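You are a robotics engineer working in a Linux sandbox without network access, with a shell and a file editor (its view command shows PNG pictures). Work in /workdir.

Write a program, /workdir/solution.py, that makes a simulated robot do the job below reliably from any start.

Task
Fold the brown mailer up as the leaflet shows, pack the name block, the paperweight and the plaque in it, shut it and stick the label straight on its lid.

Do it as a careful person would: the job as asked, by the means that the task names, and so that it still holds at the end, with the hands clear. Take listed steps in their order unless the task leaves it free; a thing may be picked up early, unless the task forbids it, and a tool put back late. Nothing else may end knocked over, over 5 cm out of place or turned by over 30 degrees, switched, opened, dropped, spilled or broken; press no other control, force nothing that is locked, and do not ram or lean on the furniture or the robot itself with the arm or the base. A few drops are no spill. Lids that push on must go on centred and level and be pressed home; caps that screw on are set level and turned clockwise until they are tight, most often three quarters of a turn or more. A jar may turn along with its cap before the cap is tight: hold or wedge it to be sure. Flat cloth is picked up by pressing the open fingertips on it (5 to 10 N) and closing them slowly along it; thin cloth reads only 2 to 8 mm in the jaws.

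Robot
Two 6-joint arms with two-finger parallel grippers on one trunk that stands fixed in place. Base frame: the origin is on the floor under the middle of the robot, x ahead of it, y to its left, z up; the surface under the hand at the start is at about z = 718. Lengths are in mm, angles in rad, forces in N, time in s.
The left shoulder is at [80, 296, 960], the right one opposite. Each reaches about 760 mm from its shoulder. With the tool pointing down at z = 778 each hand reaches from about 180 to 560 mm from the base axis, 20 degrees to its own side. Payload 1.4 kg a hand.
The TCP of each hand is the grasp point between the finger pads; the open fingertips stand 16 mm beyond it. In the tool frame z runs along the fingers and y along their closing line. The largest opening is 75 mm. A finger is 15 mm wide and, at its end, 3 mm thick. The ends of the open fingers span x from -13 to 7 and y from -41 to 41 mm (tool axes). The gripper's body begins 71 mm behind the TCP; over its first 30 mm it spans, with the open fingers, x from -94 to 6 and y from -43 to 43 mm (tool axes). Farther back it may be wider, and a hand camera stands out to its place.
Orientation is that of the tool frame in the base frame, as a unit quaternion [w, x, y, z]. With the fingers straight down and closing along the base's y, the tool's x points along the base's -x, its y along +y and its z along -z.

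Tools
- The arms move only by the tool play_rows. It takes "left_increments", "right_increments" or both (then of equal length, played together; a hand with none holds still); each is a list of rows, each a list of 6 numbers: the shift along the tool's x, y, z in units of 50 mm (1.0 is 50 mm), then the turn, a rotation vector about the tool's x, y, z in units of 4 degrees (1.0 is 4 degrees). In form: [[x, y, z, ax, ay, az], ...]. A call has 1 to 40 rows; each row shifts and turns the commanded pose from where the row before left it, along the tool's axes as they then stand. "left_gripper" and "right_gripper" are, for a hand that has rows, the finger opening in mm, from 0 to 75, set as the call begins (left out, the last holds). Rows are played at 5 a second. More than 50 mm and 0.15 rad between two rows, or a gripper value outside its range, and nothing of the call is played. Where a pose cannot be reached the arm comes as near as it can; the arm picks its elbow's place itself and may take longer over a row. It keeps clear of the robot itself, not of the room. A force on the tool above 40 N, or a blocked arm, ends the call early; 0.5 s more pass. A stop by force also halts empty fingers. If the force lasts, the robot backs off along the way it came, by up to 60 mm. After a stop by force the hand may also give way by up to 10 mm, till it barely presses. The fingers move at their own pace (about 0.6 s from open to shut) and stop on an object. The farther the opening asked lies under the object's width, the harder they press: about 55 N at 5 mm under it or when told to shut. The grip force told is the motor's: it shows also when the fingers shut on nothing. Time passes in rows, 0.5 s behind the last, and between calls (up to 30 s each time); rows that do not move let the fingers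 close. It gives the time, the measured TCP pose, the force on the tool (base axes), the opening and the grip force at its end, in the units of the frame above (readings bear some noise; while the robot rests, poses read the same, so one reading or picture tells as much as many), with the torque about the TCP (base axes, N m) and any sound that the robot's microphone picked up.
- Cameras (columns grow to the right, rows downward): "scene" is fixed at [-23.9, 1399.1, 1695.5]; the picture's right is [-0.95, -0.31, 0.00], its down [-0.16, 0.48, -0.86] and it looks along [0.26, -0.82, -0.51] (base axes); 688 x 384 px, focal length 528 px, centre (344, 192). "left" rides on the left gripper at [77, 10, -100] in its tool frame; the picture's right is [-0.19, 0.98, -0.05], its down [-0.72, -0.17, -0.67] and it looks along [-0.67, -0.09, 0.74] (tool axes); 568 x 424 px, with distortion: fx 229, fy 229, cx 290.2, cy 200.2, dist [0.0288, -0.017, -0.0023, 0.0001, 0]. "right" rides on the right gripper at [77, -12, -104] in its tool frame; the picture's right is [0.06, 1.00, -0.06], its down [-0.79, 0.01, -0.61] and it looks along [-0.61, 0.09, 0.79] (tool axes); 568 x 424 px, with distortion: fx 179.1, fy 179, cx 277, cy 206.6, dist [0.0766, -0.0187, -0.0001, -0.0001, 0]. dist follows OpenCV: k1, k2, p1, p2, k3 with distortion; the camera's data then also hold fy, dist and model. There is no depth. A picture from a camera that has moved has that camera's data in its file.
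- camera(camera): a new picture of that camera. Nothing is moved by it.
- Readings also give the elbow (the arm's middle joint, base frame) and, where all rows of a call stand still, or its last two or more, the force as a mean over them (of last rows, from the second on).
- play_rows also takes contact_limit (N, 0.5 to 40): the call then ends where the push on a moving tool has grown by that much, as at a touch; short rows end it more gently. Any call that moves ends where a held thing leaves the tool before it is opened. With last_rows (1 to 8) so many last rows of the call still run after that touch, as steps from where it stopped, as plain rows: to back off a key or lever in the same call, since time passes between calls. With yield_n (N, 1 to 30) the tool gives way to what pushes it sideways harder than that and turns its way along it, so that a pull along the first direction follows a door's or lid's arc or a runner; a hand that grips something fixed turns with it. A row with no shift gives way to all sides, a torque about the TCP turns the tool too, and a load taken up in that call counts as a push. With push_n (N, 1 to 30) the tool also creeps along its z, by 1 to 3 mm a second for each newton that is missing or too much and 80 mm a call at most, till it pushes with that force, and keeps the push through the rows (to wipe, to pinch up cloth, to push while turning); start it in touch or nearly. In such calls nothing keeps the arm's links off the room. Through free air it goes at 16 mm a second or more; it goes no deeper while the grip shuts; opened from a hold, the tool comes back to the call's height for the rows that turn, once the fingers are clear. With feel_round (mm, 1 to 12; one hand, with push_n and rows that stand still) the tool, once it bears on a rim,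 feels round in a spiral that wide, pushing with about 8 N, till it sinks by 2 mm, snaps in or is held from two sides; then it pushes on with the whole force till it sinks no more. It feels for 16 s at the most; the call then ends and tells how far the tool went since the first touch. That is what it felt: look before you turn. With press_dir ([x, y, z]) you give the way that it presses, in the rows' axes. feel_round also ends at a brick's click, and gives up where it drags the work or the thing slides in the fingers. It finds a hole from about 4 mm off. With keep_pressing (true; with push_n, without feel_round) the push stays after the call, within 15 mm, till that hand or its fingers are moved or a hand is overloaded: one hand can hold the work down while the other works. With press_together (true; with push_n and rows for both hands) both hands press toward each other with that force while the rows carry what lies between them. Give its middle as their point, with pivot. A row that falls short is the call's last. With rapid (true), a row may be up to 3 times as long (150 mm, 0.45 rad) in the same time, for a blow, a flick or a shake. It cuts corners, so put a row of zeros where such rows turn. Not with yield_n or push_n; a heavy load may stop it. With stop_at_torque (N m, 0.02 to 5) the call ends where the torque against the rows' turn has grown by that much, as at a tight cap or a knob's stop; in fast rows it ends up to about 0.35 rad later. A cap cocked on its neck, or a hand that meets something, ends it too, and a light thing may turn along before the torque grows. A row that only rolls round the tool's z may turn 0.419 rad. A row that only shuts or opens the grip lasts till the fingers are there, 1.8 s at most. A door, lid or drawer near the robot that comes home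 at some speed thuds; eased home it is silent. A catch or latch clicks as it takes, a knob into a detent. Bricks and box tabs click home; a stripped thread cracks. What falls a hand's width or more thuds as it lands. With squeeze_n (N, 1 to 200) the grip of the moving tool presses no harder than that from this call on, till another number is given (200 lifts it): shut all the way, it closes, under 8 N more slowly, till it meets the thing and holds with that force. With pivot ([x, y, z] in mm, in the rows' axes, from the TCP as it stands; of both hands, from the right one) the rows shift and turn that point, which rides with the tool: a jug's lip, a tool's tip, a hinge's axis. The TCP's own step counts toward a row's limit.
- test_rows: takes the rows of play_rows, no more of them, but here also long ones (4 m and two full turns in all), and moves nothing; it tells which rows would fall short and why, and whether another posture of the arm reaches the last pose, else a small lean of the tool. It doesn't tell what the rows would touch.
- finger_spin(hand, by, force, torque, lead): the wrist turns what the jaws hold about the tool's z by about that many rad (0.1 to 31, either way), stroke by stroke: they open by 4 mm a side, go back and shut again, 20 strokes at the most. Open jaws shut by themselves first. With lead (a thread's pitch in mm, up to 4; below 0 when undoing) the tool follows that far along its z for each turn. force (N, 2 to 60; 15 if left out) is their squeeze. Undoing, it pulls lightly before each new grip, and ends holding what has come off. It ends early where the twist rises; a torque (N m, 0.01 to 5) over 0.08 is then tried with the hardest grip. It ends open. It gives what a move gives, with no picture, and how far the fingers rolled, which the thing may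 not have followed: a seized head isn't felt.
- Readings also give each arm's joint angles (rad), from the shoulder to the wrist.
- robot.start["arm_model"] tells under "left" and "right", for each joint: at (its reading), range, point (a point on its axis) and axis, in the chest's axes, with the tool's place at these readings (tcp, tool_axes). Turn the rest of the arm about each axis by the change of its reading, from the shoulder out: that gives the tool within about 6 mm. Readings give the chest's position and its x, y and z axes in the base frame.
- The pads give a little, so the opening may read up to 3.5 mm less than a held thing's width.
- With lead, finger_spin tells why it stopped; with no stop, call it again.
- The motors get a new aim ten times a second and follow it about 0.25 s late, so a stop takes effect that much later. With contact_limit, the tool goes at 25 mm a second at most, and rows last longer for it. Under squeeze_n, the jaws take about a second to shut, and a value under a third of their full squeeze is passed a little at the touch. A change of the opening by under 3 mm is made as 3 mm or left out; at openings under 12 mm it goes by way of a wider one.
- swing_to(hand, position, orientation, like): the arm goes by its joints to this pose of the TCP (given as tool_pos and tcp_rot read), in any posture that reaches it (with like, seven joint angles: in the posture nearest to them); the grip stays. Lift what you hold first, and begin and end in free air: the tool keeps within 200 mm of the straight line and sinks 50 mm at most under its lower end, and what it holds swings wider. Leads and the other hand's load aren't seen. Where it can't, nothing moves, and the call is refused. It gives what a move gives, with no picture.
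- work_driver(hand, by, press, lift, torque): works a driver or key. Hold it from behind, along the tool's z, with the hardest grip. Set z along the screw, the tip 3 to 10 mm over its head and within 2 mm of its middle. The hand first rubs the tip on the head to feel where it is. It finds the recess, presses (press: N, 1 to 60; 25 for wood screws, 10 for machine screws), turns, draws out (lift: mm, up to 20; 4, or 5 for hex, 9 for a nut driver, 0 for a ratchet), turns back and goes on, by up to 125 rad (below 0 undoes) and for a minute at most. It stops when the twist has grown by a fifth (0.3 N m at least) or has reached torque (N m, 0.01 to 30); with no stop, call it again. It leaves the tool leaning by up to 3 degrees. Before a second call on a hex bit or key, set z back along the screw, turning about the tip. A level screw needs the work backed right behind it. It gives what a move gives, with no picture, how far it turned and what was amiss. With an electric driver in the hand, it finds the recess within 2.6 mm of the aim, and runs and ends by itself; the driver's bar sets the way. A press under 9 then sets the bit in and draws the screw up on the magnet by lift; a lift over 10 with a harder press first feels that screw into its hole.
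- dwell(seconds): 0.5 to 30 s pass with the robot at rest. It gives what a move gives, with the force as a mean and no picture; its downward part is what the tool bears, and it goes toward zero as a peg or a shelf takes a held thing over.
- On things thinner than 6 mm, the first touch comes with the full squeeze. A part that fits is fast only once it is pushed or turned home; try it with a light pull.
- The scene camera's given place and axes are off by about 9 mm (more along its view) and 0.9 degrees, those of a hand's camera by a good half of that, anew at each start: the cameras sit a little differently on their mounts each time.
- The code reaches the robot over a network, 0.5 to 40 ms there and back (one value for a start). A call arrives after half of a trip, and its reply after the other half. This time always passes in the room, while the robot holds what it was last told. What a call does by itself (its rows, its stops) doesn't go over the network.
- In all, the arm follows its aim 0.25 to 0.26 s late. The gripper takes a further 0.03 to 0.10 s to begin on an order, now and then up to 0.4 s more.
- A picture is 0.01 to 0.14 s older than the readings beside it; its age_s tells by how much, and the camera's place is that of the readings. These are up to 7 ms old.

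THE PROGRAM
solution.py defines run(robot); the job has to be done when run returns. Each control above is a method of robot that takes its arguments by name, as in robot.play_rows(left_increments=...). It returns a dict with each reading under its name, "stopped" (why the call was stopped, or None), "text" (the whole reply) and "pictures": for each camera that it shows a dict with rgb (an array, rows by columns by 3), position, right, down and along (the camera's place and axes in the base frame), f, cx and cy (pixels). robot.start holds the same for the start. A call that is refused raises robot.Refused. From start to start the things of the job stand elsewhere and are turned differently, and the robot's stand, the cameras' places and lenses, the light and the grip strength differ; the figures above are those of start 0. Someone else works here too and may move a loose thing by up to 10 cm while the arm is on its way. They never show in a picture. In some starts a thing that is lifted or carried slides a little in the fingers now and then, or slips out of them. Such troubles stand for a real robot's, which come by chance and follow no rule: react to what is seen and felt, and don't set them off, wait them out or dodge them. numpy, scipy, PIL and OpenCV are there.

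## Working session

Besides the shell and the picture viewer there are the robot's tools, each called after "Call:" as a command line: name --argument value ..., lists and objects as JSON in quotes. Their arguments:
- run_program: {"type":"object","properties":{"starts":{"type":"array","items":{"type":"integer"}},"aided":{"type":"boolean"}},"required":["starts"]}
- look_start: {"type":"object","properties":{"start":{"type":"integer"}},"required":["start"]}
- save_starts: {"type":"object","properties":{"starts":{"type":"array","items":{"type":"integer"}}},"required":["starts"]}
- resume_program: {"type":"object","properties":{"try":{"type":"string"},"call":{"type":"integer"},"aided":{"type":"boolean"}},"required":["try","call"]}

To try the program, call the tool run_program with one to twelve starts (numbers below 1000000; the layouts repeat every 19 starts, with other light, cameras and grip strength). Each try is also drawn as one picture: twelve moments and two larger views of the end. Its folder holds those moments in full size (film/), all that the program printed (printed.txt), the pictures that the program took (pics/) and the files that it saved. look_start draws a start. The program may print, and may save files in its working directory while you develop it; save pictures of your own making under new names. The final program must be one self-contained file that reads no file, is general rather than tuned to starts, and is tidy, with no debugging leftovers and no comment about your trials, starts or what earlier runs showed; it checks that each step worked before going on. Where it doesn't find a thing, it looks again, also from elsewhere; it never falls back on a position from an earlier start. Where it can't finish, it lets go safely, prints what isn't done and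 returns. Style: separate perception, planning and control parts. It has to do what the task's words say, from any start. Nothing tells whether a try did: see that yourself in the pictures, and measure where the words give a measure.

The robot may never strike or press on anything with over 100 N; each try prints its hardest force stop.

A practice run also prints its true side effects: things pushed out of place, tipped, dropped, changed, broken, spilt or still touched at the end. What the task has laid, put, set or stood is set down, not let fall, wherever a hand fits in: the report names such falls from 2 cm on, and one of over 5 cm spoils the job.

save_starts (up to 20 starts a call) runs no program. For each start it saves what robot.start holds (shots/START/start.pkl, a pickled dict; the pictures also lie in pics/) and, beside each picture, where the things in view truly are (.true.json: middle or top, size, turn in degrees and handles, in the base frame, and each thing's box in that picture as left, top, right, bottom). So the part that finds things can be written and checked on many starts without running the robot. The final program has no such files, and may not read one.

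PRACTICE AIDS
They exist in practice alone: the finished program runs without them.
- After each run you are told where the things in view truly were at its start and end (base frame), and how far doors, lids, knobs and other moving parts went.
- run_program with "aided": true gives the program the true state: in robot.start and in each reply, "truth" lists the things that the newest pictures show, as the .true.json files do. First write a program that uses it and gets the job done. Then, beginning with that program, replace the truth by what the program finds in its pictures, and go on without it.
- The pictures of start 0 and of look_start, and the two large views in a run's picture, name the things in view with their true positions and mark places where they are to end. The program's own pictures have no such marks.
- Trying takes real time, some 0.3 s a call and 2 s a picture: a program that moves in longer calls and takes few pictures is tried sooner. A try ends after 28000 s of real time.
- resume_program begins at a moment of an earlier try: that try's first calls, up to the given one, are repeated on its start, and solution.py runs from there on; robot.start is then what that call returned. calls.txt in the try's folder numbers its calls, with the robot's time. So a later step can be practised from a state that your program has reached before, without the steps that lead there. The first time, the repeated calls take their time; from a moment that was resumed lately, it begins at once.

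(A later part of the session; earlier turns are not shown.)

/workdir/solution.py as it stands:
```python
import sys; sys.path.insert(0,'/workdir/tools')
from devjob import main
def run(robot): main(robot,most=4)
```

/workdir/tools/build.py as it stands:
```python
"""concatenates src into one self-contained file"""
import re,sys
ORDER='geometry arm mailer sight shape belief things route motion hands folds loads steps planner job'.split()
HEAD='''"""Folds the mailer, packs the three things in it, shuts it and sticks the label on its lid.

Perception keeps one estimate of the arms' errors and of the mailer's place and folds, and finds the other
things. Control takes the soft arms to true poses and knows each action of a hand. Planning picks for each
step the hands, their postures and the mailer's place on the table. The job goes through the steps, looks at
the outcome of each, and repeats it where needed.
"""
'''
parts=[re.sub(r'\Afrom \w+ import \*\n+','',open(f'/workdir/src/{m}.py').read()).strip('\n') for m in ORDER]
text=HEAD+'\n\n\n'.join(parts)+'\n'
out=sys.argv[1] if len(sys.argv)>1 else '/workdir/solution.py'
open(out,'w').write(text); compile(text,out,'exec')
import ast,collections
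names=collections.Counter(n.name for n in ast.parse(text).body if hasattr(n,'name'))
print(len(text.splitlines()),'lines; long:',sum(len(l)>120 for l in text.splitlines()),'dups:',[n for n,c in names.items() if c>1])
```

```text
truly, at the start (base frame, mm): brown mailer middle [394.0, 45.0, 721.0], turned -142.0 degrees; name block middle [310.0, 250.0, 729.0], turned 92.0 degrees; brown mailer inside top [396.0, 42.0, 723.0], turned -142.0 degrees; paperweight middle [392.0, 348.0, 728.0], turned -152.0 degrees; plaque middle [484.0, 423.0, 728.0], turned 45.0 degrees; label middle [491.0, -299.0, 795.0], turned -91.0 degrees; label feeder middle [534.0, -300.0, 757.0], turned -91.0 degrees; brown mailer left front ear middle [430.0, 174.0, 721.0], turned to -0.0 degrees (shut 90.0, open 0.0); brown mailer front wall middle [344.0, 108.0, 721.0], turned to 0.0 degrees (shut 90.0, open 0.0); brown mailer left outer wall middle [485.0, 116.0, 721.0], turned to -0.0 degrees (shut 90.0, open 0.0); brown mailer left wall top middle [510.0, 135.0, 721.0], turned to 0.0 degrees (shut 90.0, open 0.0); brown mailer left inner wall middle [534.0, 154.0, 721.0], turned to 0.0 degrees (shut 90.0, open 0.0); brown mailer right lid wing middle [416.0, -142.0, 721.0], turned to 0.0 degrees (shut 90.0, open 0.0); brown mailer right front ear middle [259.0, 41.0, 721.0], turned to -0.0 degrees (shut 90.0, open 0.0); brown mailer tuck flap middle [539.0, -142.0, 721.0], turned to -0.0 degrees (shut 90.0, open 0.0); brown mailer left back ear middle [528.0, 48.0, 721.0], turned to 0.0 degrees (shut 90.0, open 0.0)
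truly, at the end (base frame, mm): label middle [438.0, 13.0, 776.0], turned -60.0 degrees; brown mailer left wall top middle [383.0, 102.0, 776.0], turned to 92.2 degrees (shut 90.0, open 0.0); label feeder middle [534.0, -300.0, 757.0], turned -91.0 degrees; brown mailer left outer wall middle [381.0, 105.0, 749.0], turned to 89.5 degrees (shut 90.0, open 0.0); brown mailer left inner wall middle [385.0, 99.0, 749.0], turned to 87.1 degrees (shut 90.0, open 0.0); brown mailer left lid wing middle [390.0, 92.0, 754.0], turned to 100.9 degrees (shut 90.0, open 0.0); brown mailer right wall top middle [468.0, -45.0, 776.0], turned to 89.9 degrees (shut 90.0, open 0.0); brown mailer lid middle [426.0, 29.0, 774.0], turned to 91.5 degrees (shut 90.0, open 0.0)
truly, parts that move: brown mailer left front ear turns from 90 (shut) to 0 (open) degrees: -0 at the start, -29.2 to 152.4 on the way, 89.5 at the end; brown mailer front wall turns from 90 (shut) to 0 (open) degrees: 0 at the start, 0 to 147.1 on the way, 89.4 at the end; brown mailer left outer wall turns from 90 (shut) to 0 (open) degrees: -0 at the start, -0 to 90.5 on the way, 89.5 at the end; brown mailer left wall top turns from 90 (shut) to 0 (open) degrees: 0 at the start, -0.2 to 106.2 on the way, 92.2 at the end; brown mailer left inner wall turns from 90 (shut) to 0 (open) degrees: 0 at the start, 0 to 109.2 on the way, 87.1 at the end; brown mailer right lid wing turns from 90 (shut) to 0 (open) degrees: 0 at the start, -0.3 to 160.7 on the way, 93.2 at the end; brown mailer right front ear turns from 90 (shut) to 0 (open) degrees: -0 at the start, -29.2 to 146.4 on the way, 89.5 at the end; brown mailer tuck flap turns from 90 (shut) to 0 (open) degrees: -0 at the start, -1.4 to 116.7 on the way, 88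 at the end

start 521: the program ran to its end; ended at 2136 s after 965 calls; force stops 2, the hardest at 40 N; side effects: none; picture: runs/144_start521/film.png
truly, at the start (base frame, mm): brown mailer middle [458.0, 58.0, 726.0], turned 168.0 degrees; name block middle [267.0, 302.0, 733.0], turned 65.0 degrees; brown mailer inside top [457.0, 54.0, 727.0], turned 168.0 degrees; paperweight middle [361.0, 422.0, 732.0], turned -68.0 degrees; plaque middle [478.0, 274.0, 732.0], turned -171.0 degrees; label middle [549.0, -261.0, 800.0], turned -78.0 degrees; brown mailer right front ear middle [368.0, 158.0, 726.0], turned to -0.0 degrees (shut 90.0, open 0.0); brown mailer right inner wall middle [284.0, 94.0, 726.0], turned to 0.0 degrees (shut 90.0, open 0.0); brown mailer right wall top middle [314.0, 88.0, 726.0], turned to 0.0 degrees (shut 90.0, open 0.0); brown mailer right outer wall middle [344.0, 82.0, 726.0], turned to -0.0 degrees (shut 90.0, open 0.0); brown mailer front wall middle [474.0, 137.0, 726.0], turned to 0.0 degrees (shut 90.0, open 0.0); label feeder middle [591.0, -252.0, 762.0], turned -78.0 degrees; brown mailer tuck flap middle [410.0, -173.0, 726.0], turned to -0.0 degrees (shut 90.0, open 0.0); brown mailer right back ear middle [335.0, 2.0, 726.0], turned to 0.0 degrees (shut 90.0, open 0.0); brown mailer left front ear middle [580.0, 114.0, 726.0], turned to -0.0 degrees (shut 90.0, open 0.0); brown mailer back wall middle [441.0, -21.0, 726.0], turned to -0.0 degrees (shut 90.0, open 0.0)
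truly, at the end (base frame, mm): brown mailer inside top [380.0, -40.0, 727.0], turned -71.0 degrees; label middle [386.0, -57.0, 780.0], turned -71.0 degrees; brown mailer right wall top middle [405.0, -121.0, 781.0], turned to 91.5 degrees (shut 90.0, open 0.0); brown mailer right outer wall middle [406.0, -124.0, 754.0], turned to 89.5 degrees (shut 90.0, open 0.0); brown mailer right inner wall middle [403.0, -118.0, 754.0], turned to 87.8 degrees (shut 90.0, open 0.0); brown mailer right lid wing middle [401.0, -110.0, 759.0], turned to 101.7 degrees (shut 90.0, open 0.0); brown mailer left wall top middle [348.0, 40.0, 781.0], turned to 92.4 degrees (shut 90.0, open 0.0); brown mailer front wall middle [326.0, -59.0, 753.0], turned to 89.4 degrees (shut 90.0, open 0.0); brown mailer tuck flap middle [329.0, -58.0, 752.0], turned to 88.0 degrees (shut 90.0, open 0.0); brown mailer lid middle [377.0, -41.0, 778.0], turned to 91.5 degrees (shut 90.0, open 0.0); brown mailer left outer wall middle [347.0, 43.0, 754.0], turned to 89.5 degrees (shut 90.0, open 0.0); brown mailer left inner wall middle [350.0, 36.0, 754.0], turned to 86.8 degrees (shut 90.0, open 0.0); brown mailer left lid wing middle [353.0, 29.0, 759.0], turned to 100.7 degrees (shut 90.0, open 0.0); label feeder middle [591.0, -252.0, 762.0], turned -78.0 degrees
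truly, parts that move: brown mailer right front ear turns from 90 (shut) to 0 (open) degrees: -0 at the start, -25.2 to 150 on the way, 89.5 at the end; brown mailer right inner wall turns from 90 (shut) to 0 (open) degrees: 0 at the start, 0 to 110.2 on the way, 87.8 at the end; brown mailer right wall top turns from 90 (shut) to 0 (open) degrees: 0 at the start, 0 to 103.2 on the way, 91.5 at the end; brown mailer right outer wall turns from 90 (shut) to 0 (open) degrees: -0 at the start, -0 to 90.5 on the way, 89.5 at the end; brown mailer front wall turns from 90 (shut) to 0 (open) degrees: 0 at the start, 0 to 145.2 on the way, 89.4 at the end; brown mailer tuck flap turns from 90 (shut) to 0 (open) degrees: -0 at the start, -1.4 to 111.2 on the way, 88 at the end; brown mailer right back ear turns from 90 (shut) to 0 (open) degrees: 0 at the start, -43.9 to 148.6 on the way, 89.5 at the end; brown mailer left front ear turns from 90 (shut) to 0 (open) degrees: -0 at the start, -25.2 to 153.1 on the way, 89.5 at the end

start 527: the program ran to its end; ended at 2662 s after 1185 calls; force stops 4, the hardest at 44 N; side effects: none; picture: runs/144_start527/film.png
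truly, at the start (base frame, mm): brown mailer middle [410.0, 15.0, 723.0], turned -104.0 degrees; name block middle [585.0, 172.0, 730.0], turned 44.0 degrees; brown mailer inside top [414.0, 14.0, 724.0], turned -104.0 degrees; paperweight middle [419.0, 371.0, 729.0], turned -82.0 degrees; plaque middle [430.0, 281.0, 729.0], turned -94.0 degrees; label middle [569.0, -254.0, 797.0], turned -50.0 degrees; brown mailer right front ear middle [307.0, -71.0, 723.0], turned to -0.0 degrees (shut 90.0, open 0.0); brown mailer right outer wall middle [383.0, -98.0, 723.0], turned to -0.0 degrees (shut 90.0, open 0.0); brown mailer right wall top middle [375.0, -128.0, 723.0], turned to 0.0 degrees (shut 90.0, open 0.0); brown mailer left inner wall middle [452.0, 187.0, 723.0], turned to 0.0 degrees (shut 90.0, open 0.0); brown mailer right inner wall middle [368.0, -157.0, 723.0], turned to 0.0 degrees (shut 90.0, open 0.0); brown mailer left wall top middle [445.0, 158.0, 723.0], turned to 0.0 degrees (shut 90.0, open 0.0); brown mailer left front ear middle [359.0, 139.0, 723.0], turned to -0.0 degrees (shut 90.0, open 0.0); brown mailer left outer wall middle [438.0, 128.0, 723.0], turned to -0.0 degrees (shut 90.0, open 0.0); brown mailer front wall middle [332.0, 34.0, 723.0], turned to 0.0 degrees (shut 90.0, open 0.0); brown mailer right back ear middle [462.0, -109.0, 723.0], turned to 0.0 degrees (shut 90.0, open 0.0)
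truly, at the end (base frame, mm): brown mailer inside top [414.0, -2.0, 724.0], turned -71.0 degrees; label middle [414.0, -20.0, 777.0], turned -71.0 degrees; brown mailer left wall top middle [382.0, 77.0, 778.0], turned to 87.8 degrees (shut 90.0, open 0.0); brown mailer left outer wall middle [381.0, 80.0, 751.0], turned to 89.5 degrees (shut 90.0, open 0.0); brown mailer left inner wall middle [383.0, 74.0, 751.0], turned to 91.4 degrees (shut 90.0, open 0.0); brown mailer left lid wing middle [386.0, 67.0, 756.0], turned to 99.2 degrees (shut 90.0, open 0.0); brown mailer right wall top middle [438.0, -84.0, 778.0], turned to 94.2 degrees (shut 90.0, open 0.0); brown mailer right outer wall middle [439.0, -87.0, 751.0], turned to 89.5 degrees (shut 90.0, open 0.0); brown mailer right inner wall middle [437.0, -80.0, 750.0], turned to 85.1 degrees (shut 90.0, open 0.0); brown mailer right lid wing middle [435.0, -72.0, 756.0], turned to 100.6 degrees (shut 90.0, open 0.0); brown mailer front wall middle [359.0, -21.0, 750.0], turned to 89.3 degrees (shut 90.0, open 0.0); brown mailer tuck flap middle [362.0, -20.0, 749.0], turned to 88.1 degrees (shut 90.0, open 0.0); label feeder middle [602.0, -226.0, 759.0], turned -50.0 degrees
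truly, parts that move: brown mailer right front ear turns from 90 (shut) to 0 (open) degrees: -0 at the start, -34.3 to 148.8 on the way, 89.5 at the end; brown mailer right outer wall turns from 90 (shut) to 0 (open) degrees: -0 at the start, -0 to 90.5 on the way, 89.5 at the end; brown mailer right wall top turns from 90 (shut) to 0 (open) degrees: 0 at the start, 0 to 109.8 on the way, 94.2 at the end; brown mailer left inner wall turns from 90 (shut) to 0 (open) degrees: 0 at the start, 0 to 110.5 on the way, 91.4 at the end; brown mailer right inner wall turns from 90 (shut) to 0 (open) degrees: 0 at the start, 0 to 110.9 on the way, 85.1 at the end; brown mailer left wall top turns from 90 (shut) to 0 (open) degrees: 0 at the start, -0.3 to 110.4 on the way, 87.8 at the end; brown mailer left front ear turns from 90 (shut) to 0 (open) degrees: -0 at the start, -34.3 to 150.8 on the way, 89.5 at the end; brown mailer left outer wall turns from 90 (shut) to 0 (open) degrees: -0 at the start, -0 to 90.5 on the way, 89.5 at the end
```

```bash
cd /workdir && python tools/build.py && wc -l solution.py && cmp solution.py dev/built_144.py; ls; cat tools/s.sh; ls runs 2>/dev/null | tail -5
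```

```text
2750 lines; long: 0 dups: []
2750 solution.py
crop.py
dev
mont.py
pics
runs
shots
show_true.py
solution.py
src
start0
tools
v
for r in runs/$1_start*; do echo "== $r"; grep -E "^!!|^>" $r/log.txt | grep -vE "click|leant|limit at 4[01] N|held thing left the tool;" | cut -c1-130; tail -1 $r/log.txt | sed -E 's/ \. / /g; s/!([0-9]+) [a-z][^0-9!]*/!/g; s/(DONE|STOP[^[]*) \[.* (nam\[)/\1 \2/' | cut -c1-300; done
144_start520
144_start521
144_start524
144_start527
144_start534
```

```bash
cd /workdir && tools/s.sh 144 | cut -c1-260 | head -150
```

```text
== runs/144_start513
> 94 stopped (left hand): the force on the tool passed its limit at 42 N (the readings are from after the stop); the commanded pos
!! 98 the mailer is stuck @ advance:71 move_mailer:117 drag:234 expect:262
!! 645 the paperweight has moved @ carry:176 pick_up:24 look:295 expect:262
!! 680 the thing has slipped from the fingers @ carry:179 set_down:42 expect:262
!! 1144 there is no label on the feeder @ locate_label:159
!! 1207 there is no label on the feeder @ locate_label:159
!! 1272 there is no label on the feeder @ locate_label:159
!! 1337 there is no label on the feeder @ locate_label:159
!! 1352 could not stick the label on; there is no label on the feede @ work_at:54
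END 1 m m !2 m 3 4 m 5 6 7 8 9 10 11 12 13 !!14 15 m 16 17 m 18 19 20 21 !!!!!386,-78,-81] f89 b91 l92 t88 rfe90 rbe90 rw103 ro90 rt92 ri88 lfe90 lbe90 lw99 lo90 lt87 li92 nam[-18,21,11,0,0] pla[-19,-25,10,1,0] pap[40,-7,10,152,0] lab[-25,-1,20,-90,3] n1353 si
== runs/144_start514
!! 91 the mailer is stuck @ advance:71 move_mailer:117 drag:234 expect:262
> 256 right hand out of reach, approached as far as the arm can: row 4 (row 4: the arm would meet the other arm; short by 15.0 mm 
END 1 m m !2 3 m 4 5 6 7 m 8 9 10 11 12 13 14 15 16 17 m 18 19 20 21 22 DONE nam[-22,21,11,-179,0] pla[-21,-26,10,1,0] pap[42,-5,10,-178,0] lab[21,-2,54,0,3] n1026 sim2377 real3493
== runs/144_start515
END 1 2 m m 3 m 4 m 5 6 m 7 8 m 9 10 !11 12 13 14 m 15 m 16 m 17 m 18 19 m 20 m 21 22 DONE nam[-19,23,11,-2,0] pla[-20,-24,10,-180,0] pap[44,-3,10,-93,0] lab[20,-2,54,1,3] n1274 sim2891 real3756
== runs/144_start516
END 1 2 3 4 m m 5 6 7 8 9 10 11 12 13 14 15 16 17 m 18 19 20 21 22 DONE nam[-15,23,10,180,0] pla[-20,-18,9,1,0] pap[46,-2,9,-89,0] lab[19,1,54,0,3] n999 sim2290 real3137
== runs/144_start517
!! 60 the mailer is stuck @ advance:71 move_mailer:117 drag:234 expect:262
!! 155 a move ended early (stopped in row 18 (left hand): the held @ carry:179 set_down:37 reach:189 travel:140
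END 1 m !2 m !18 (l 3 4 m m 5 6 m 7 8 9 10 11 12 13 14 15 16 17 m 18 19 20 21 22 DONE nam[-29,30,10,-172,0] pla[-16,-17,9,1,0] pap[30,3,9,-21,0] lab[22,1,54,0,3] n1065 sim2475 real3397
== runs/144_start518
END 1 2 m 3 4 m m 5 6 7 8 9 10 11 12 13 14 15 16 17 m 18 19 20 21 22 DONE nam[-19,21,11,-2,0] pla[-18,-16,10,1,0] pap[43,-7,10,-133,0] lab[20,0,55,-1,3] n1020 sim2303 real3421
== runs/144_start519
!! 125 the paperweight has moved @ carry:176 pick_up:22 look:295 expect:262
END 1 m m m !2 m 3 4 m 5 6 7 8 9 10 11 12 13 14 15 16 17 m 18 19 20 21 22 DONE nam[-16,22,10,-1,0] pla[-20,-25,9,179,0] pap[45,-5,9,0,0] lab[20,2,54,-1,3] n1100 sim2536 real3774
== runs/144_start520
END 1 2 m 3 4 m 5 6 7 8 9 10 11 12 13 14 15 16 17 m 18 19 20 21 22 DONE nam[-19,24,11,-2,0] pla[-19,-19,10,-178,0] pap[45,-3,10,134,0] lab[19,3,55,0,3] n958 sim2197 real3225
== runs/144_start521
END 1 2 3 4 m m 5 6 7 8 9 10 11 12 13 14 15 16 17 m 18 19 20 21 22 DONE nam[-18,22,10,-2,0] pla[-19,-25,9,-178,0] pap[43,-6,9,-158,0] lab[18,3,54,0,3] n965 sim2136 real3071
== runs/144_start524
END 1 m m m m 2 m 3 4 m 5 6 7 8 9 10 11 12 13 14 15 16 17 m 18 19 20 21 22 DONE nam[-20,25,11,-179,0] pla[-19,-15,10,-179,0] pap[41,-3,10,-163,0] lab[25,-1,55,-1,3] n1075 sim2487 real3695
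== runs/144_start527
> 94 stopped (left hand): the force on the tool passed its limit at 44 N (the readings are from after the stop); the commanded pos
!! 98 the mailer is stuck @ advance:71 move_mailer:117 drag:234 expect:262
!! 166 the mailer is stuck @ advance:71 move_mailer:117 drag:234 expect:262
!! 729 the fingers missed their hold @ carry:176 pick_up:28 grip:216 expect:262
!! 792 a move ended early (stopped in row 5 (left hand): the held t @ carry:179 set_down:37 reach:189 travel:140
END 1 m m !2 m !3 4 m m 5 6 7 8 9 10 11 12 !13 !5 (le 14 15 16 17 m 18 19 20 21 22 DONE nam[-17,23,10,0,0] pla[-20,-21,9,1,0] pap[43,-4,9,119,0] lab[17,-2,54,0,3] n1185 sim2662 real3714
== runs/144_start534
!! 663 a move ended early (stopped in row 2 (right hand): the force @ fold:106 fold_side:253 set_tabs:264
!! 691 the fingers missed their hold @ carry:176 pick_up:28 grip:216 expect:262
END 1 2 m m 3 m 4 m 5 6 m 7 8 m 9 m 10 11 !2 (ri 12 !13 14 15 m 16 17 m 18 19 20 21 22 DONE nam[-21,20,11,-1,0] pla[-19,-22,10,-180,0] pap[40,-4,10,-104,0] lab[21,0,55,0,3] n1146 sim2646 real3439
```

```bash
cd /workdir; ls runs/144_start513 | head -20; grep -vE "^>" runs/144_start513/log.txt | cut -c1-330 | head -70
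```

```text
at1015.pkl
at1050.pkl
at1095.pkl
at153.pkl
at223.pkl
at253.pkl
at310.pkl
at340.pkl
at369.pkl
at398.pkl
at435.pkl
at471.pkl
at48.pkl
at553.pkl
at601.pkl
at636.pkl
at749.pkl
at783.pkl
at844.pkl
at918.pkl
survey 48 [348,55,-104] [352,54,-104] feeder [560,-170,-120] nam[283,279,147]e[-3,1,-1] pla[603,269,30]e[2,3,1] pap[509,213,36]e[-2,-1,0]
STEP 1 pry the front wall up @ 48
move 48 l-1 pin[19, 64] r7 [176,0] [400,60,-180] 25/25
spot 51 paperweight True [511,213,10] e[0,-1,0]
carry 51 paperweight l [511,213,10] > [500,425,0]
spot 53 paperweight True [511,215,28] e[0,1,0]
spot 55 paperweight True [512,216,19] e[1,2,0]
put 69 pap[-399,56,7,-94,0]
= 82 t219 [348,55,-104] err[0,1,0,0]
move 82 l-1 pin[19, 64] r7 [176,0] [400,60,-180] 26/26
glance 86 l err[0,1,0,0]
!! 98 the mailer is stuck @ advance:71 move_mailer:117 drag:234 expect:262
= 111 t284 [382,87,-137] err[0,0,0,0]
fold 111 l-1 pry_front[0] r0 + r-1 pin[22] r1
glance 114 r err[-1,0,0,0]
glance 119 l err[0,0,0,0]
glance 128 l err[-1,0,0,0] f-9
= 153 t365 [382,87,-137] f27 err[-1,0,0,0]
STEP 2 fold the back wall @ 153
move 153 l-1 pin[19, 64] r7 [176,0] [400,60,-180] 15/15
glance 157 l err[-1,0,0,0]
= 178 t426 [404,47,-167] err[-1,0,0,0]
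fold 178 r+1 fold_back[30] r2 + l+1 pin[20] r0
glance 182 l err[-1,0,0,0]
glance 187 r err[-1,0,0,0]
= 223 t550 [405,54,-165] b84 l-20 rbe-13 lbe-13 err[0,0,0,0]
STEP 3 fold the front wall @ 223
fold 223 l+1 fold_front[0] r0 + r+1 pin[18] r1
glance 226 r err[0,0,0,-1]
glance 231 l err[0,0,0,-1]
= 253 t631 [405,54,-165] f88 rfe-13 lfe-13 err[-1,0,0,-1]
STEP 4 fold the right front ear @ 253
move 253 r+1 grip_wall[0] r1 [30,-56,27] [420,-100,-100] 25/25
glance 256 r err[-1,0,0,-1]
= 281 t682 [414,-100,-99] f82 b80 err[-1,2,0,-1]
fold 281 r+1 fold_ear['front'] r0 + l-1 pin[16, 50] r0
glance 284 l err[-1,2,0,-1]
glance 289 r err[-1,2,0,0]
= 310 t748 [414,-100,-99] rfe89 err[0,1,0,0]
STEP 5 fold the right back ear @ 310
fold 310 r+1 fold_ear['back'] r0 + l-1 pin[16, 50] r0
glance 314 l err[-1,2,0,0]
glance 319 r err[-1,2,0,-1]
= 340 t822 [414,-101,-99] b74 rbe88 err[-1,2,0,-1]
STEP 6 fold the left front ear @ 340
fold 340 l-1 fold_ear['front'] r0 + r+1 pin[16, 50] r0
glance 343 r err[-1,2,0,-1]
glance 348 l err[0,1,0,-1]
= 369 t889 [415,-100,-99] lfe90 err[-1,1,0,-1]
STEP 7 fold the left back ear @ 369
fold 369 l-1 fold_ear['back'] r0 + r+1 pin[16, 50] r0
glance 372 r err[-1,1,0,-1]
glance 377 l err[-1,1,0,-1]
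= 398 t957 [415,-100,-99] lbe86 err[-1,2,0,-1]
STEP 8 raise the right side @ 398
fold 398 r+1 raise_side[0, 50] r0 + l-1 pin[16, 50] r0
glance 402 l err[-1,2,0,-1]
glance 407 r err[-1,2,0,-1]
= 435 t1035 [415,-100,-100] ro32 rt12 ri6 err[0,2,1,-1] ro+6 rt-12
STEP 9 raise the left side @ 435
fold 435 l-1 raise_side[0, 50] r0 + r+1 pin[16, 50] r0
glance 438 r err[0,2,1,-1] ro+6 rt-12
glance 443 l err[0,2,1,-1] ro+14 rt-10
= 471 t1108 [415,-101,-100] ro24 rt10 lo31 lt13 li4 err[-1,2,1,0] ro+6 rt-10 lo+6 lt-13
STEP 10 roll the right side in @ 471
fold 471 r+1 fold_side[0, 28] r0 + l-1 pin_upright[20, 16, 50] r2
glance 475 l err[-1,2,1,0] ro+6 rt-10 lo+6 lt-13
glance 484 l err[-1,2,1,0] f-5 ro+6 rt-10 lo+7 lt-13
= 504 t1173 [420,-103,-97] f88 b84 lfe88 lo26 err[-1,1,0,0] ro+6 rt-10 lbe+6 lo+6 lt-13
glance 508 l err[-1,1,0,0] ro+6 rt-10 lbe+6 lo+6 lt-13
```

```bash
cd /workdir && wc -l src/*.py && cat src/job.py && cat tools/f.sh tools/pics.py tools/raw.py
```

```text
    97 src/arm.py
   206 src/belief.py
   364 src/folds.py
   132 src/geometry.py
   309 src/hands.py
   235 src/job.py
   102 src/loads.py
   130 src/mailer.py
   148 src/motion.py
   288 src/planner.py
    56 src/route.py
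   144 src/shape.py
   121 src/sight.py
   153 src/steps.py
   258 src/things.py
  2743 total
from planner import *

# ======================================================================================================
# The job
# ======================================================================================================

MOST_TRIES, MOST_TURNS = 6, 16


class Job:
    def __init__(self, robot):
        self.belief = Belief()
        self.scene = Scene(self.belief)
        self.arms = Arms(robot, self.belief, self.scene.obstacles)
        self.eyes = Eyes(self.arms, self.scene)
        self.planner = Planner(self.scene)
        self.peelings, self.steps, self.awkward = {}, job_steps({}), []
        self.tried, self.used_handles = Counter(), defaultdict(Counter)
        self.went_through, self.troubles = set(), set()
        self.intent, self.label_hold = {}, None

    def do(self):
        self.arms.synchronise()
        self.eyes.survey()
        self.peelings = self.planner.peelings()
        self.steps = job_steps(self.peelings)
        self.awkward = [name for name in ITEMS if self.planner.best_pick(name, packers_of(name)) is None]
        self.go_through_steps()

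    def go_through_steps(self):
        while self.steps:
            undone = [step for step in self.steps[0].needs if not self.achieved(step)]
            if self.achieved(self.steps[0]):
                del self.steps[0]
                self.troubles.clear()
            elif undone and self.belief.angles['lid'] < TUCKED_IN:
                self.steps.insert(0, undone[-1])
            else:
                self.work_at(self.steps[0])

    def tries(self, step):
        return sum(self.tried[way] for way in step.ways)

    def achieved(self, step):
        """Folds are judged by the eye, more leniently after some tries; a subject also by the hand."""
        leniency = 1 - .02 * max(self.tries(step) - 1, 0)
        felt = not step.subject or step.name in self.went_through or step.subject == 'tabs' and self.tries(step) > 3
        return (felt and all(self.belief.angles[name] >= least * leniency for name, least in step.least.items())
                and all(self.belief.angles[name] * leniency <= most for name, most in step.most.items()))

    def work_at(self, step):
        """Does the next thing for a step, and looks at the outcome."""
        if self.tries(step) == MOST_TRIES or self.tried[step.name] == MOST_TURNS:
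            raise Setback('; '.join([f'could not {step.name}', *self.troubles]))
        self.tried[step.name] += 1
        self.intent, clicks = {}, self.arms.clicks
        try:
            through = self.advance(step)
        except Setback as setback:
            through = step.subject == 'tabs' and self.arms.clicks > clicks
            self.troubles.add(str(setback))
        if through:
            self.went_through.add(step.name)
        self.eyes.inspect(self.intent)

    def advance(self, step):
        """Does a step and gives True, or else does the first thing that has to be done before it."""
        ways = [way for way in step.ways if not self.label_hold or label_hold(way[-1]) == self.label_hold]
        way = self.planner.best_way(ways, self.tried)
        if way is None or self.better_elsewhere(step):
            self.move_mailer()
            return False
        if step.subject in ITEMS:
            return self.pack(step)
        if self.clear_for(way, self.belief.state[PLACE][None]):
            return False
        self.tried[way] += 1
        self.intent = step.result
        (self.stick_label if step.subject == 'label' else self.fold)(way)
        return True

    def better_elsewhere(self, step):
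        """Whether to move the mailer first: if a fold has failed twice, or if it would be shut far from the label."""
        if self.used_handles[step.name] or self.tried[step.name] > MOST_TURNS / 2:
            return False
        if step.result.get('lid', 0) > TUCKED_IN:
            shut = {**self.belief.angles, **step.result}
            if self.planner.way_eases(self.steps[1].ways, shut, self.belief.box[None]).max() < 10:
                return True
        return bool(step.least) and self.tries(step) >= 2

    @contextmanager
    def hands_for(self, way):
        """The hands for a way's roles; at the end they let go and draw back, whatever has happened."""
        hands = [Hand(self.eyes, role.hand, role.mirror, OTHER[role.hand]) for role in way]
        self.arms.park(OTHER[way[-1].hand])
        with ExitStack() as leaving:
            for hand in reversed(hands):
                leaving.callback(hand.leave)
            yield hands

    def fold(self, way):
        with self.hands_for(way) as hands:
            for role, hand in zip(way[::-1], hands[::-1]):
                hand.origin = self.belief.box
                role.act(hand)

    def move_mailer(self):
        path = self.planner.itinerary(self.steps)[0]
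        used = self.used_handles[self.steps[0].name]
        number, role, path = self.planner.best_handle(path, used, self.arms.loads)
        if not self.clear_for([role], path):
            used[number] += 1
            with self.hands_for([role]) as (hand,):
                role.act(hand)
                self.intent = {'place': path[-1]}
                hand.drag(path)

    def clear_for(self, way, path):
        """Moves a loose thing that lies in the way, or awkwardly. Tells whether it did."""
        swept = self.planner.sweep(way, path)
        names = self.planner.items_in_the_way(swept, path) or self.awkward and [self.awkward.pop()]
        return any(self.put_aside(name, self.planner.itinerary(self.steps), swept) for name in names)

    def put_aside(self, wanted, paths, swept=(), packers=None):
        """Puts an item out of the way, or else a neighbour that may block it. Tells whether it did."""
        items = self.scene.items
        distances = {name: norm((place - items[wanted])[:2]) for name, place in items.items()}
        for name in sorted((name for name in items if distances[name] < 120), key=distances.get):
            self.eyes.locate_item(name)
            plan = self.planner.best_parking(name, packers or packers_of(name), paths, swept)
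            if plan and (name == wanted or norm((plan[2] - items[wanted])[:2]) > distances[name] + 20):
                putter, old_place, new_place = plan
                self.carry(name, putter, old_place, level(new_place, self.belief.table))
                items[name], self.awkward = new_place, [other for other in self.awkward if other != name]
                return True
            packers = None
        return self.slide_free(wanted)

    def slide_free(self, name):
        """Draws an item out of a place where no hand can take it. Tells whether it did."""
        role = self.planner.best_slide(name)
        if role is None:
            return False
        hand = ItemHand(self.eyes, role.hand, name, self.scene.items[name])
        self.arms.park(OTHER[hand.name])
        try:
            role.act(hand)
        finally:
            hand.leave()
        self.eyes.locate_item(name)
        return True

    def pack(self, step):
        """Puts an item into the mailer and gives True, or else sees to it that a hand can get it for that."""
        name, eases = step.subject, self.planner.way_eases(step.ways, self.belief.angles, self.belief.box[None])
        packers = [role for (role,), ease in zip(step.ways, eases) if ease > 0]
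        self.eyes.locate_item(name)
        if not self.scene.in_mailer(name):
            pick = self.planner.best_pick(name, packers)
            if pick is None:
                if not self.put_aside(name, [self.belief.state[PLACE][None]], packers=packers):
                    self.move_mailer()
                return False
            self.tried[pick[:1]] += 1
            self.carry(name, *pick, self.belief.box)
        del self.scene.items[name]
        return True

    def carry(self, name, putter, place, destination):
        """Takes an item to its destination; if that fails, it goes back to where it lay."""
        grasp, hand = putter.arguments[0], ItemHand(self.eyes, putter.hand, name, place)
        self.arms.park(OTHER[hand.name])
        source = hand.origin
        try:
            pick_up(hand, grasp)
            self.arms.loads[hand.name] = apply(inv(grasp.key.pose), corners(ITEMS[name].size))
            self.scene.held, hand.origin = name, destination
            putter.act(hand)
        except Setback:
            if hand.holds():
                self.arms.synchronise()
                hand.origin = source
                set_down(hand, grasp, np.zeros(3), 0)
            if self.scene.held:
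                self.scene.items[name] = place_of(self.arms.pose(hand.name))
            raise
        finally:
            self.scene.held = None
            self.arms.loads.clear()
            hand.leave()

    def stick_label(self, way):
        pressing, laying = way
        with self.hands_for(way) as (presser, layer):
            if not self.label_hold:
                self.take_label(label_hold(laying))
            laying.act(layer)
            self.label_hold, self.arms.loads = None, {}
            with suppress(Setback):
                pressing.act(presser)
            with suppress(Setback):
                let_label_go(layer, *laying.arguments)
            layer.leave()
        self.check_label(presser.name)

    def take_label(self, hold):
        name, *style = hold
        self.eyes.locate_label(name)
        hand = LabelHand(self.eyes, name)
        try:
            self.peelings[hold].act(hand)
        except Setback:
            hand.leave()
            raise
        self.label_hold = hold
        self.arms.loads[name] = apply(inv(label_key(-27, 0, 0, *style).pose), corners(LABEL_SIZE))

    def check_label(self, hand):
        meant = self.belief.box @ shift(*LABEL_SPOT)
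        self.arms.park(OTHER[hand])
        found = self.eyes.spot_label(hand, meant, azimuth_to_shoulder(hand, meant[:3, 3]))
        if found is None or abs(place_of(inv(meant) @ found)[2]) > 10:
            raise Setback('the label does not lie straight on the lid')


def run(robot):
    job = Job(robot)
    try:
        job.do()
    except Setback as setback:
        print(f'Stopped: {setback}. Not done: {", ".join(step.name for step in job.steps)}.')
    for hand in HANDS:
        with suppress(Setback):
            job.arms.park(hand)
#!/bin/bash
# f.sh run from to
awk -v a=$2 -v b=$3 '$1>=a && $1<=b' /workdir/runs/$1/fine.txt | sed 's/ pl  / /'
import sys; sys.path.insert(0,'/workdir/tools')
from viz import *
run=sys.argv[1]; k=float(sys.argv[2]); ns=sys.argv[3:]
sheet([draw((v:=load(f'/workdir/runs/{run}/obs/{int(n):04d}.pkl')).b,v,k,n) for n in ns],min(len(ns),int(2.4/k)))
import cv2,numpy as np,sys,glob
run,k,out=sys.argv[1],float(sys.argv[2]),sys.argv[3]; ims=[]
for n in sys.argv[4:]:
    f=glob.glob(f'/workdir/runs/{run}/pics/{int(n):03d}_[lr]*.png')[0]
    im=cv2.imread(f)[::-1,::-1].copy(); im=cv2.resize(im,None,fx=k,fy=k); cv2.putText(im,f.split('/')[-1][:-4],(3,18),0,.6,(0,0,255),2); ims.append(im)
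c=min(len(ims),int(2.7/k))
while len(ims)%c: ims.append(ims[0]*0)
cv2.imwrite(f'/workdir/v/{out}.png',np.vstack([np.hstack(ims[i:i+c]) for i in range(0,len(ims),c)]))
```

```bash
cd /workdir; grep -vE "^glance" runs/144_start513/log.txt | cut -c1-260 | sed -n '48,130p'; ls runs/144_start513 | grep -v '^at'
```

```text
> 524 stopped in row 2 (left hand): the force on the tool passed its limit at 40 N (the readings are from after the stop); the commanded pose is now the measured one
> 529 heard: click, click
= 553 t1283 [420,-99,-97] b88 ro90 rt92 ri89 lo23 lt11 err[1,1,1,0] lo+5 lt-10
STEP 11 roll the left side in @ 553
fold 553 l-1 fold_side[0, 20] r1 + r+1 pin[16, 50] r0
> 572 stopped in row 3 (right hand): the force on the tool passed its limit at 40 N (the readings are from after the stop); the commanded pose is now the measured one
> 578 heard: click, click
= 601 t1382 [416,-102,-97] lfe90 lbe90 lo90 lt87 li94 err[0,2,0,0]
STEP 12 pack the name block @ 601
spot 604 name block True [285,277,148] e[0,-2,0]
carry 604 name block l [285,277,328] > [422,-103,-97]
spot 607 name block False [285,277,148] e[0,-2,0]
spot 607 name block False [285,277,148] e[0,-2,0]
spot 609 name block False [285,277,148] e[0,-2,0]
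spot 609 name block False [285,277,148] e[0,-2,0]
put 623 nam[-17,22,11,-1,0]
= 636 t1450 [416,-102,-97] err[0,2,0,0]
STEP 13 pack the paperweight @ 636
spot 639 paperweight True [505,429,22] e[1,1,0]
carry 639 paperweight l [505,429,22] > [422,-103,-97]
spot 641 paperweight True [506,430,71] e[1,2,0]
spot 643 paperweight False [506,430,71] e[54,12,0]
spot 643 paperweight True [452,419,41] e[0,1,0]
!! 645 the paperweight has moved @ carry:176 pick_up:24 look:295 expect:262
= 658 t1495 [416,-102,-97] err[0,2,0,0]
spot 661 paperweight True [415,411,49] e[0,1,0]
carry 661 paperweight l [415,411,49] > [422,-103,-97]
spot 663 paperweight True [416,413,48] e[1,3,0]
spot 665 paperweight True [416,413,28] e[1,3,0]
> 670 stopped in row 3 (left hand): the held thing left the tool; the commanded pose is now the measured one
!! 680 the thing has slipped from the fingers @ carry:179 set_down:42 expect:262
= 693 t1562 [416,-102,-97] err[0,2,0,0]
spot 695 paperweight False [411,-140,80] e[-1,-552,0]
spot 718 paperweight True [413,412,14] e[0,1,0]
carry 718 paperweight l [413,412,14] > [422,-103,-97]
spot 720 paperweight False [413,412,14] e[0,1,0]
spot 720 paperweight False [413,412,14] e[0,1,0]
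spot 722 paperweight True [409,410,24] e[-4,-1,0]
put 736 pap[47,-2,10,151,0]
= 749 t1667 [411,-102,-97] err[-1,2,0,0]
STEP 14 pack the plaque @ 749
spot 752 plaque True [605,265,29] e[4,0,1]
carry 752 plaque l [605,265,209] > [417,-102,-97]
spot 754 plaque True [599,272,-150] e[-1,6,2]
spot 756 plaque True [600,266,-150] e[0,1,1]
put 770 pla[-20,-20,10,0,0]
= 783 t1734 [411,-102,-97] err[-1,2,0,0]
STEP 15 bend the right wing @ 783
move 783 l-1 grip_wall[0] r1 [30,-53,27] [400,-80,-110] 6/6
= 808 t1786 [395,-79,-110] err[-1,2,1,0]
fold 808 r+1 bend_wing[50] r0 + l-1 grip_wall[9] r0
= 844 t1863 [396,-79,-110] f90 b90 rw54 err[-1,2,0,0]
STEP 16 crimp the right wing @ 844
fold 844 r+1 crimp_wing[65] r0 + l-1 grip_wall[9] r0
= 881 t1943 [401,-76,-109] l-14 rw103 err[-1,1,0,0] rw-29
fold 881 r+1 crimp_wing[65] r0 + l-1 grip_wall[9] r1
= 918 t2022 [403,-75,-108] l-11 err[-1,1,0,0]
STEP 17 bend the left wing @ 918
move 918 l-1 grip_wall[0] r0 [30,-53,27] [380,-80,-80] 10/10
= 944 t2072 [374,-78,-80] err[-1,2,0,0]
fold 944 l-1 bend_wing[50] r0 + r+1 grip_wall[9] r0
= 979 t2143 [375,-78,-79] lw55 err[0,1,0,0]
STEP 18 crimp the left wing @ 979
fold 979 l-1 crimp_wing[65] r0 + r+1 grip_wall[9] r0
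= 1015 t2218 [378,-80,-80] lw100 err[-1,1,0,0]
STEP 19 bend the tuck flap @ 1015
fold 1015 l-1 bend_tuck[45] r0 + r+1 grip_wall[9] r0
= 1050 t2294 [379,-80,-80] l-14 t60 err[0,2,0,0]
STEP 20 shut the lid @ 1050
fold 1050 r+1 shut_lid[30] r1
= 1075 t2347 [386,-78,-81] l85 t94 rw109 li92 err[-1,1,0,0]
fold 1075 l-1 shut_lid[15] r0
= 1095 t2391 [386,-78,-81] l92 t88 rw103 err[-1,2,1,0] rw+7
STEP 21 stick the label on @ 1095
label 1095 l+1 press_label[] r0 + r+1 lay_label[0, 1, 42] r4.2
label 1101 False
label 1144 False
!! 1144 there is no label on the feeder @ locate_label:159
= 1159 t2548 [386,-78,-81] err[-1,2,1,0] rw+9
label 1159 l+1 press_label[] r0 + r+1 lay_label[0, 1, 42] r4.2
label 1163 False
label 1207 False
!! 1207 there is no label on the feeder @ locate_label:159
calls.txt
film
film.png
fine.txt
log.txt
meant
obs
pics
printed.txt
solution.py
```

```bash
cd /workdir && grep -n "lab" runs/144_start513/fine.txt | cut -c1-250 | head -30; sed -n 1,5p runs/144_start513/fine.txt | cut -c1-250; cat runs/144_start513/printed.txt | tail -3 | cut -c1-400
```

```text
1 sw  x348 y55 yaw-104
2 sw 
3 pl  r[415,24,289] d[0,-2,-1] F[0,1,2] g75
4 pl  l[-261,-170,264] d[-1,-1,0] F[-1,3,1] g75
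6 pl  l[-274,-146,290] d[-2,0,0] F[1,-2,-2] g75
```

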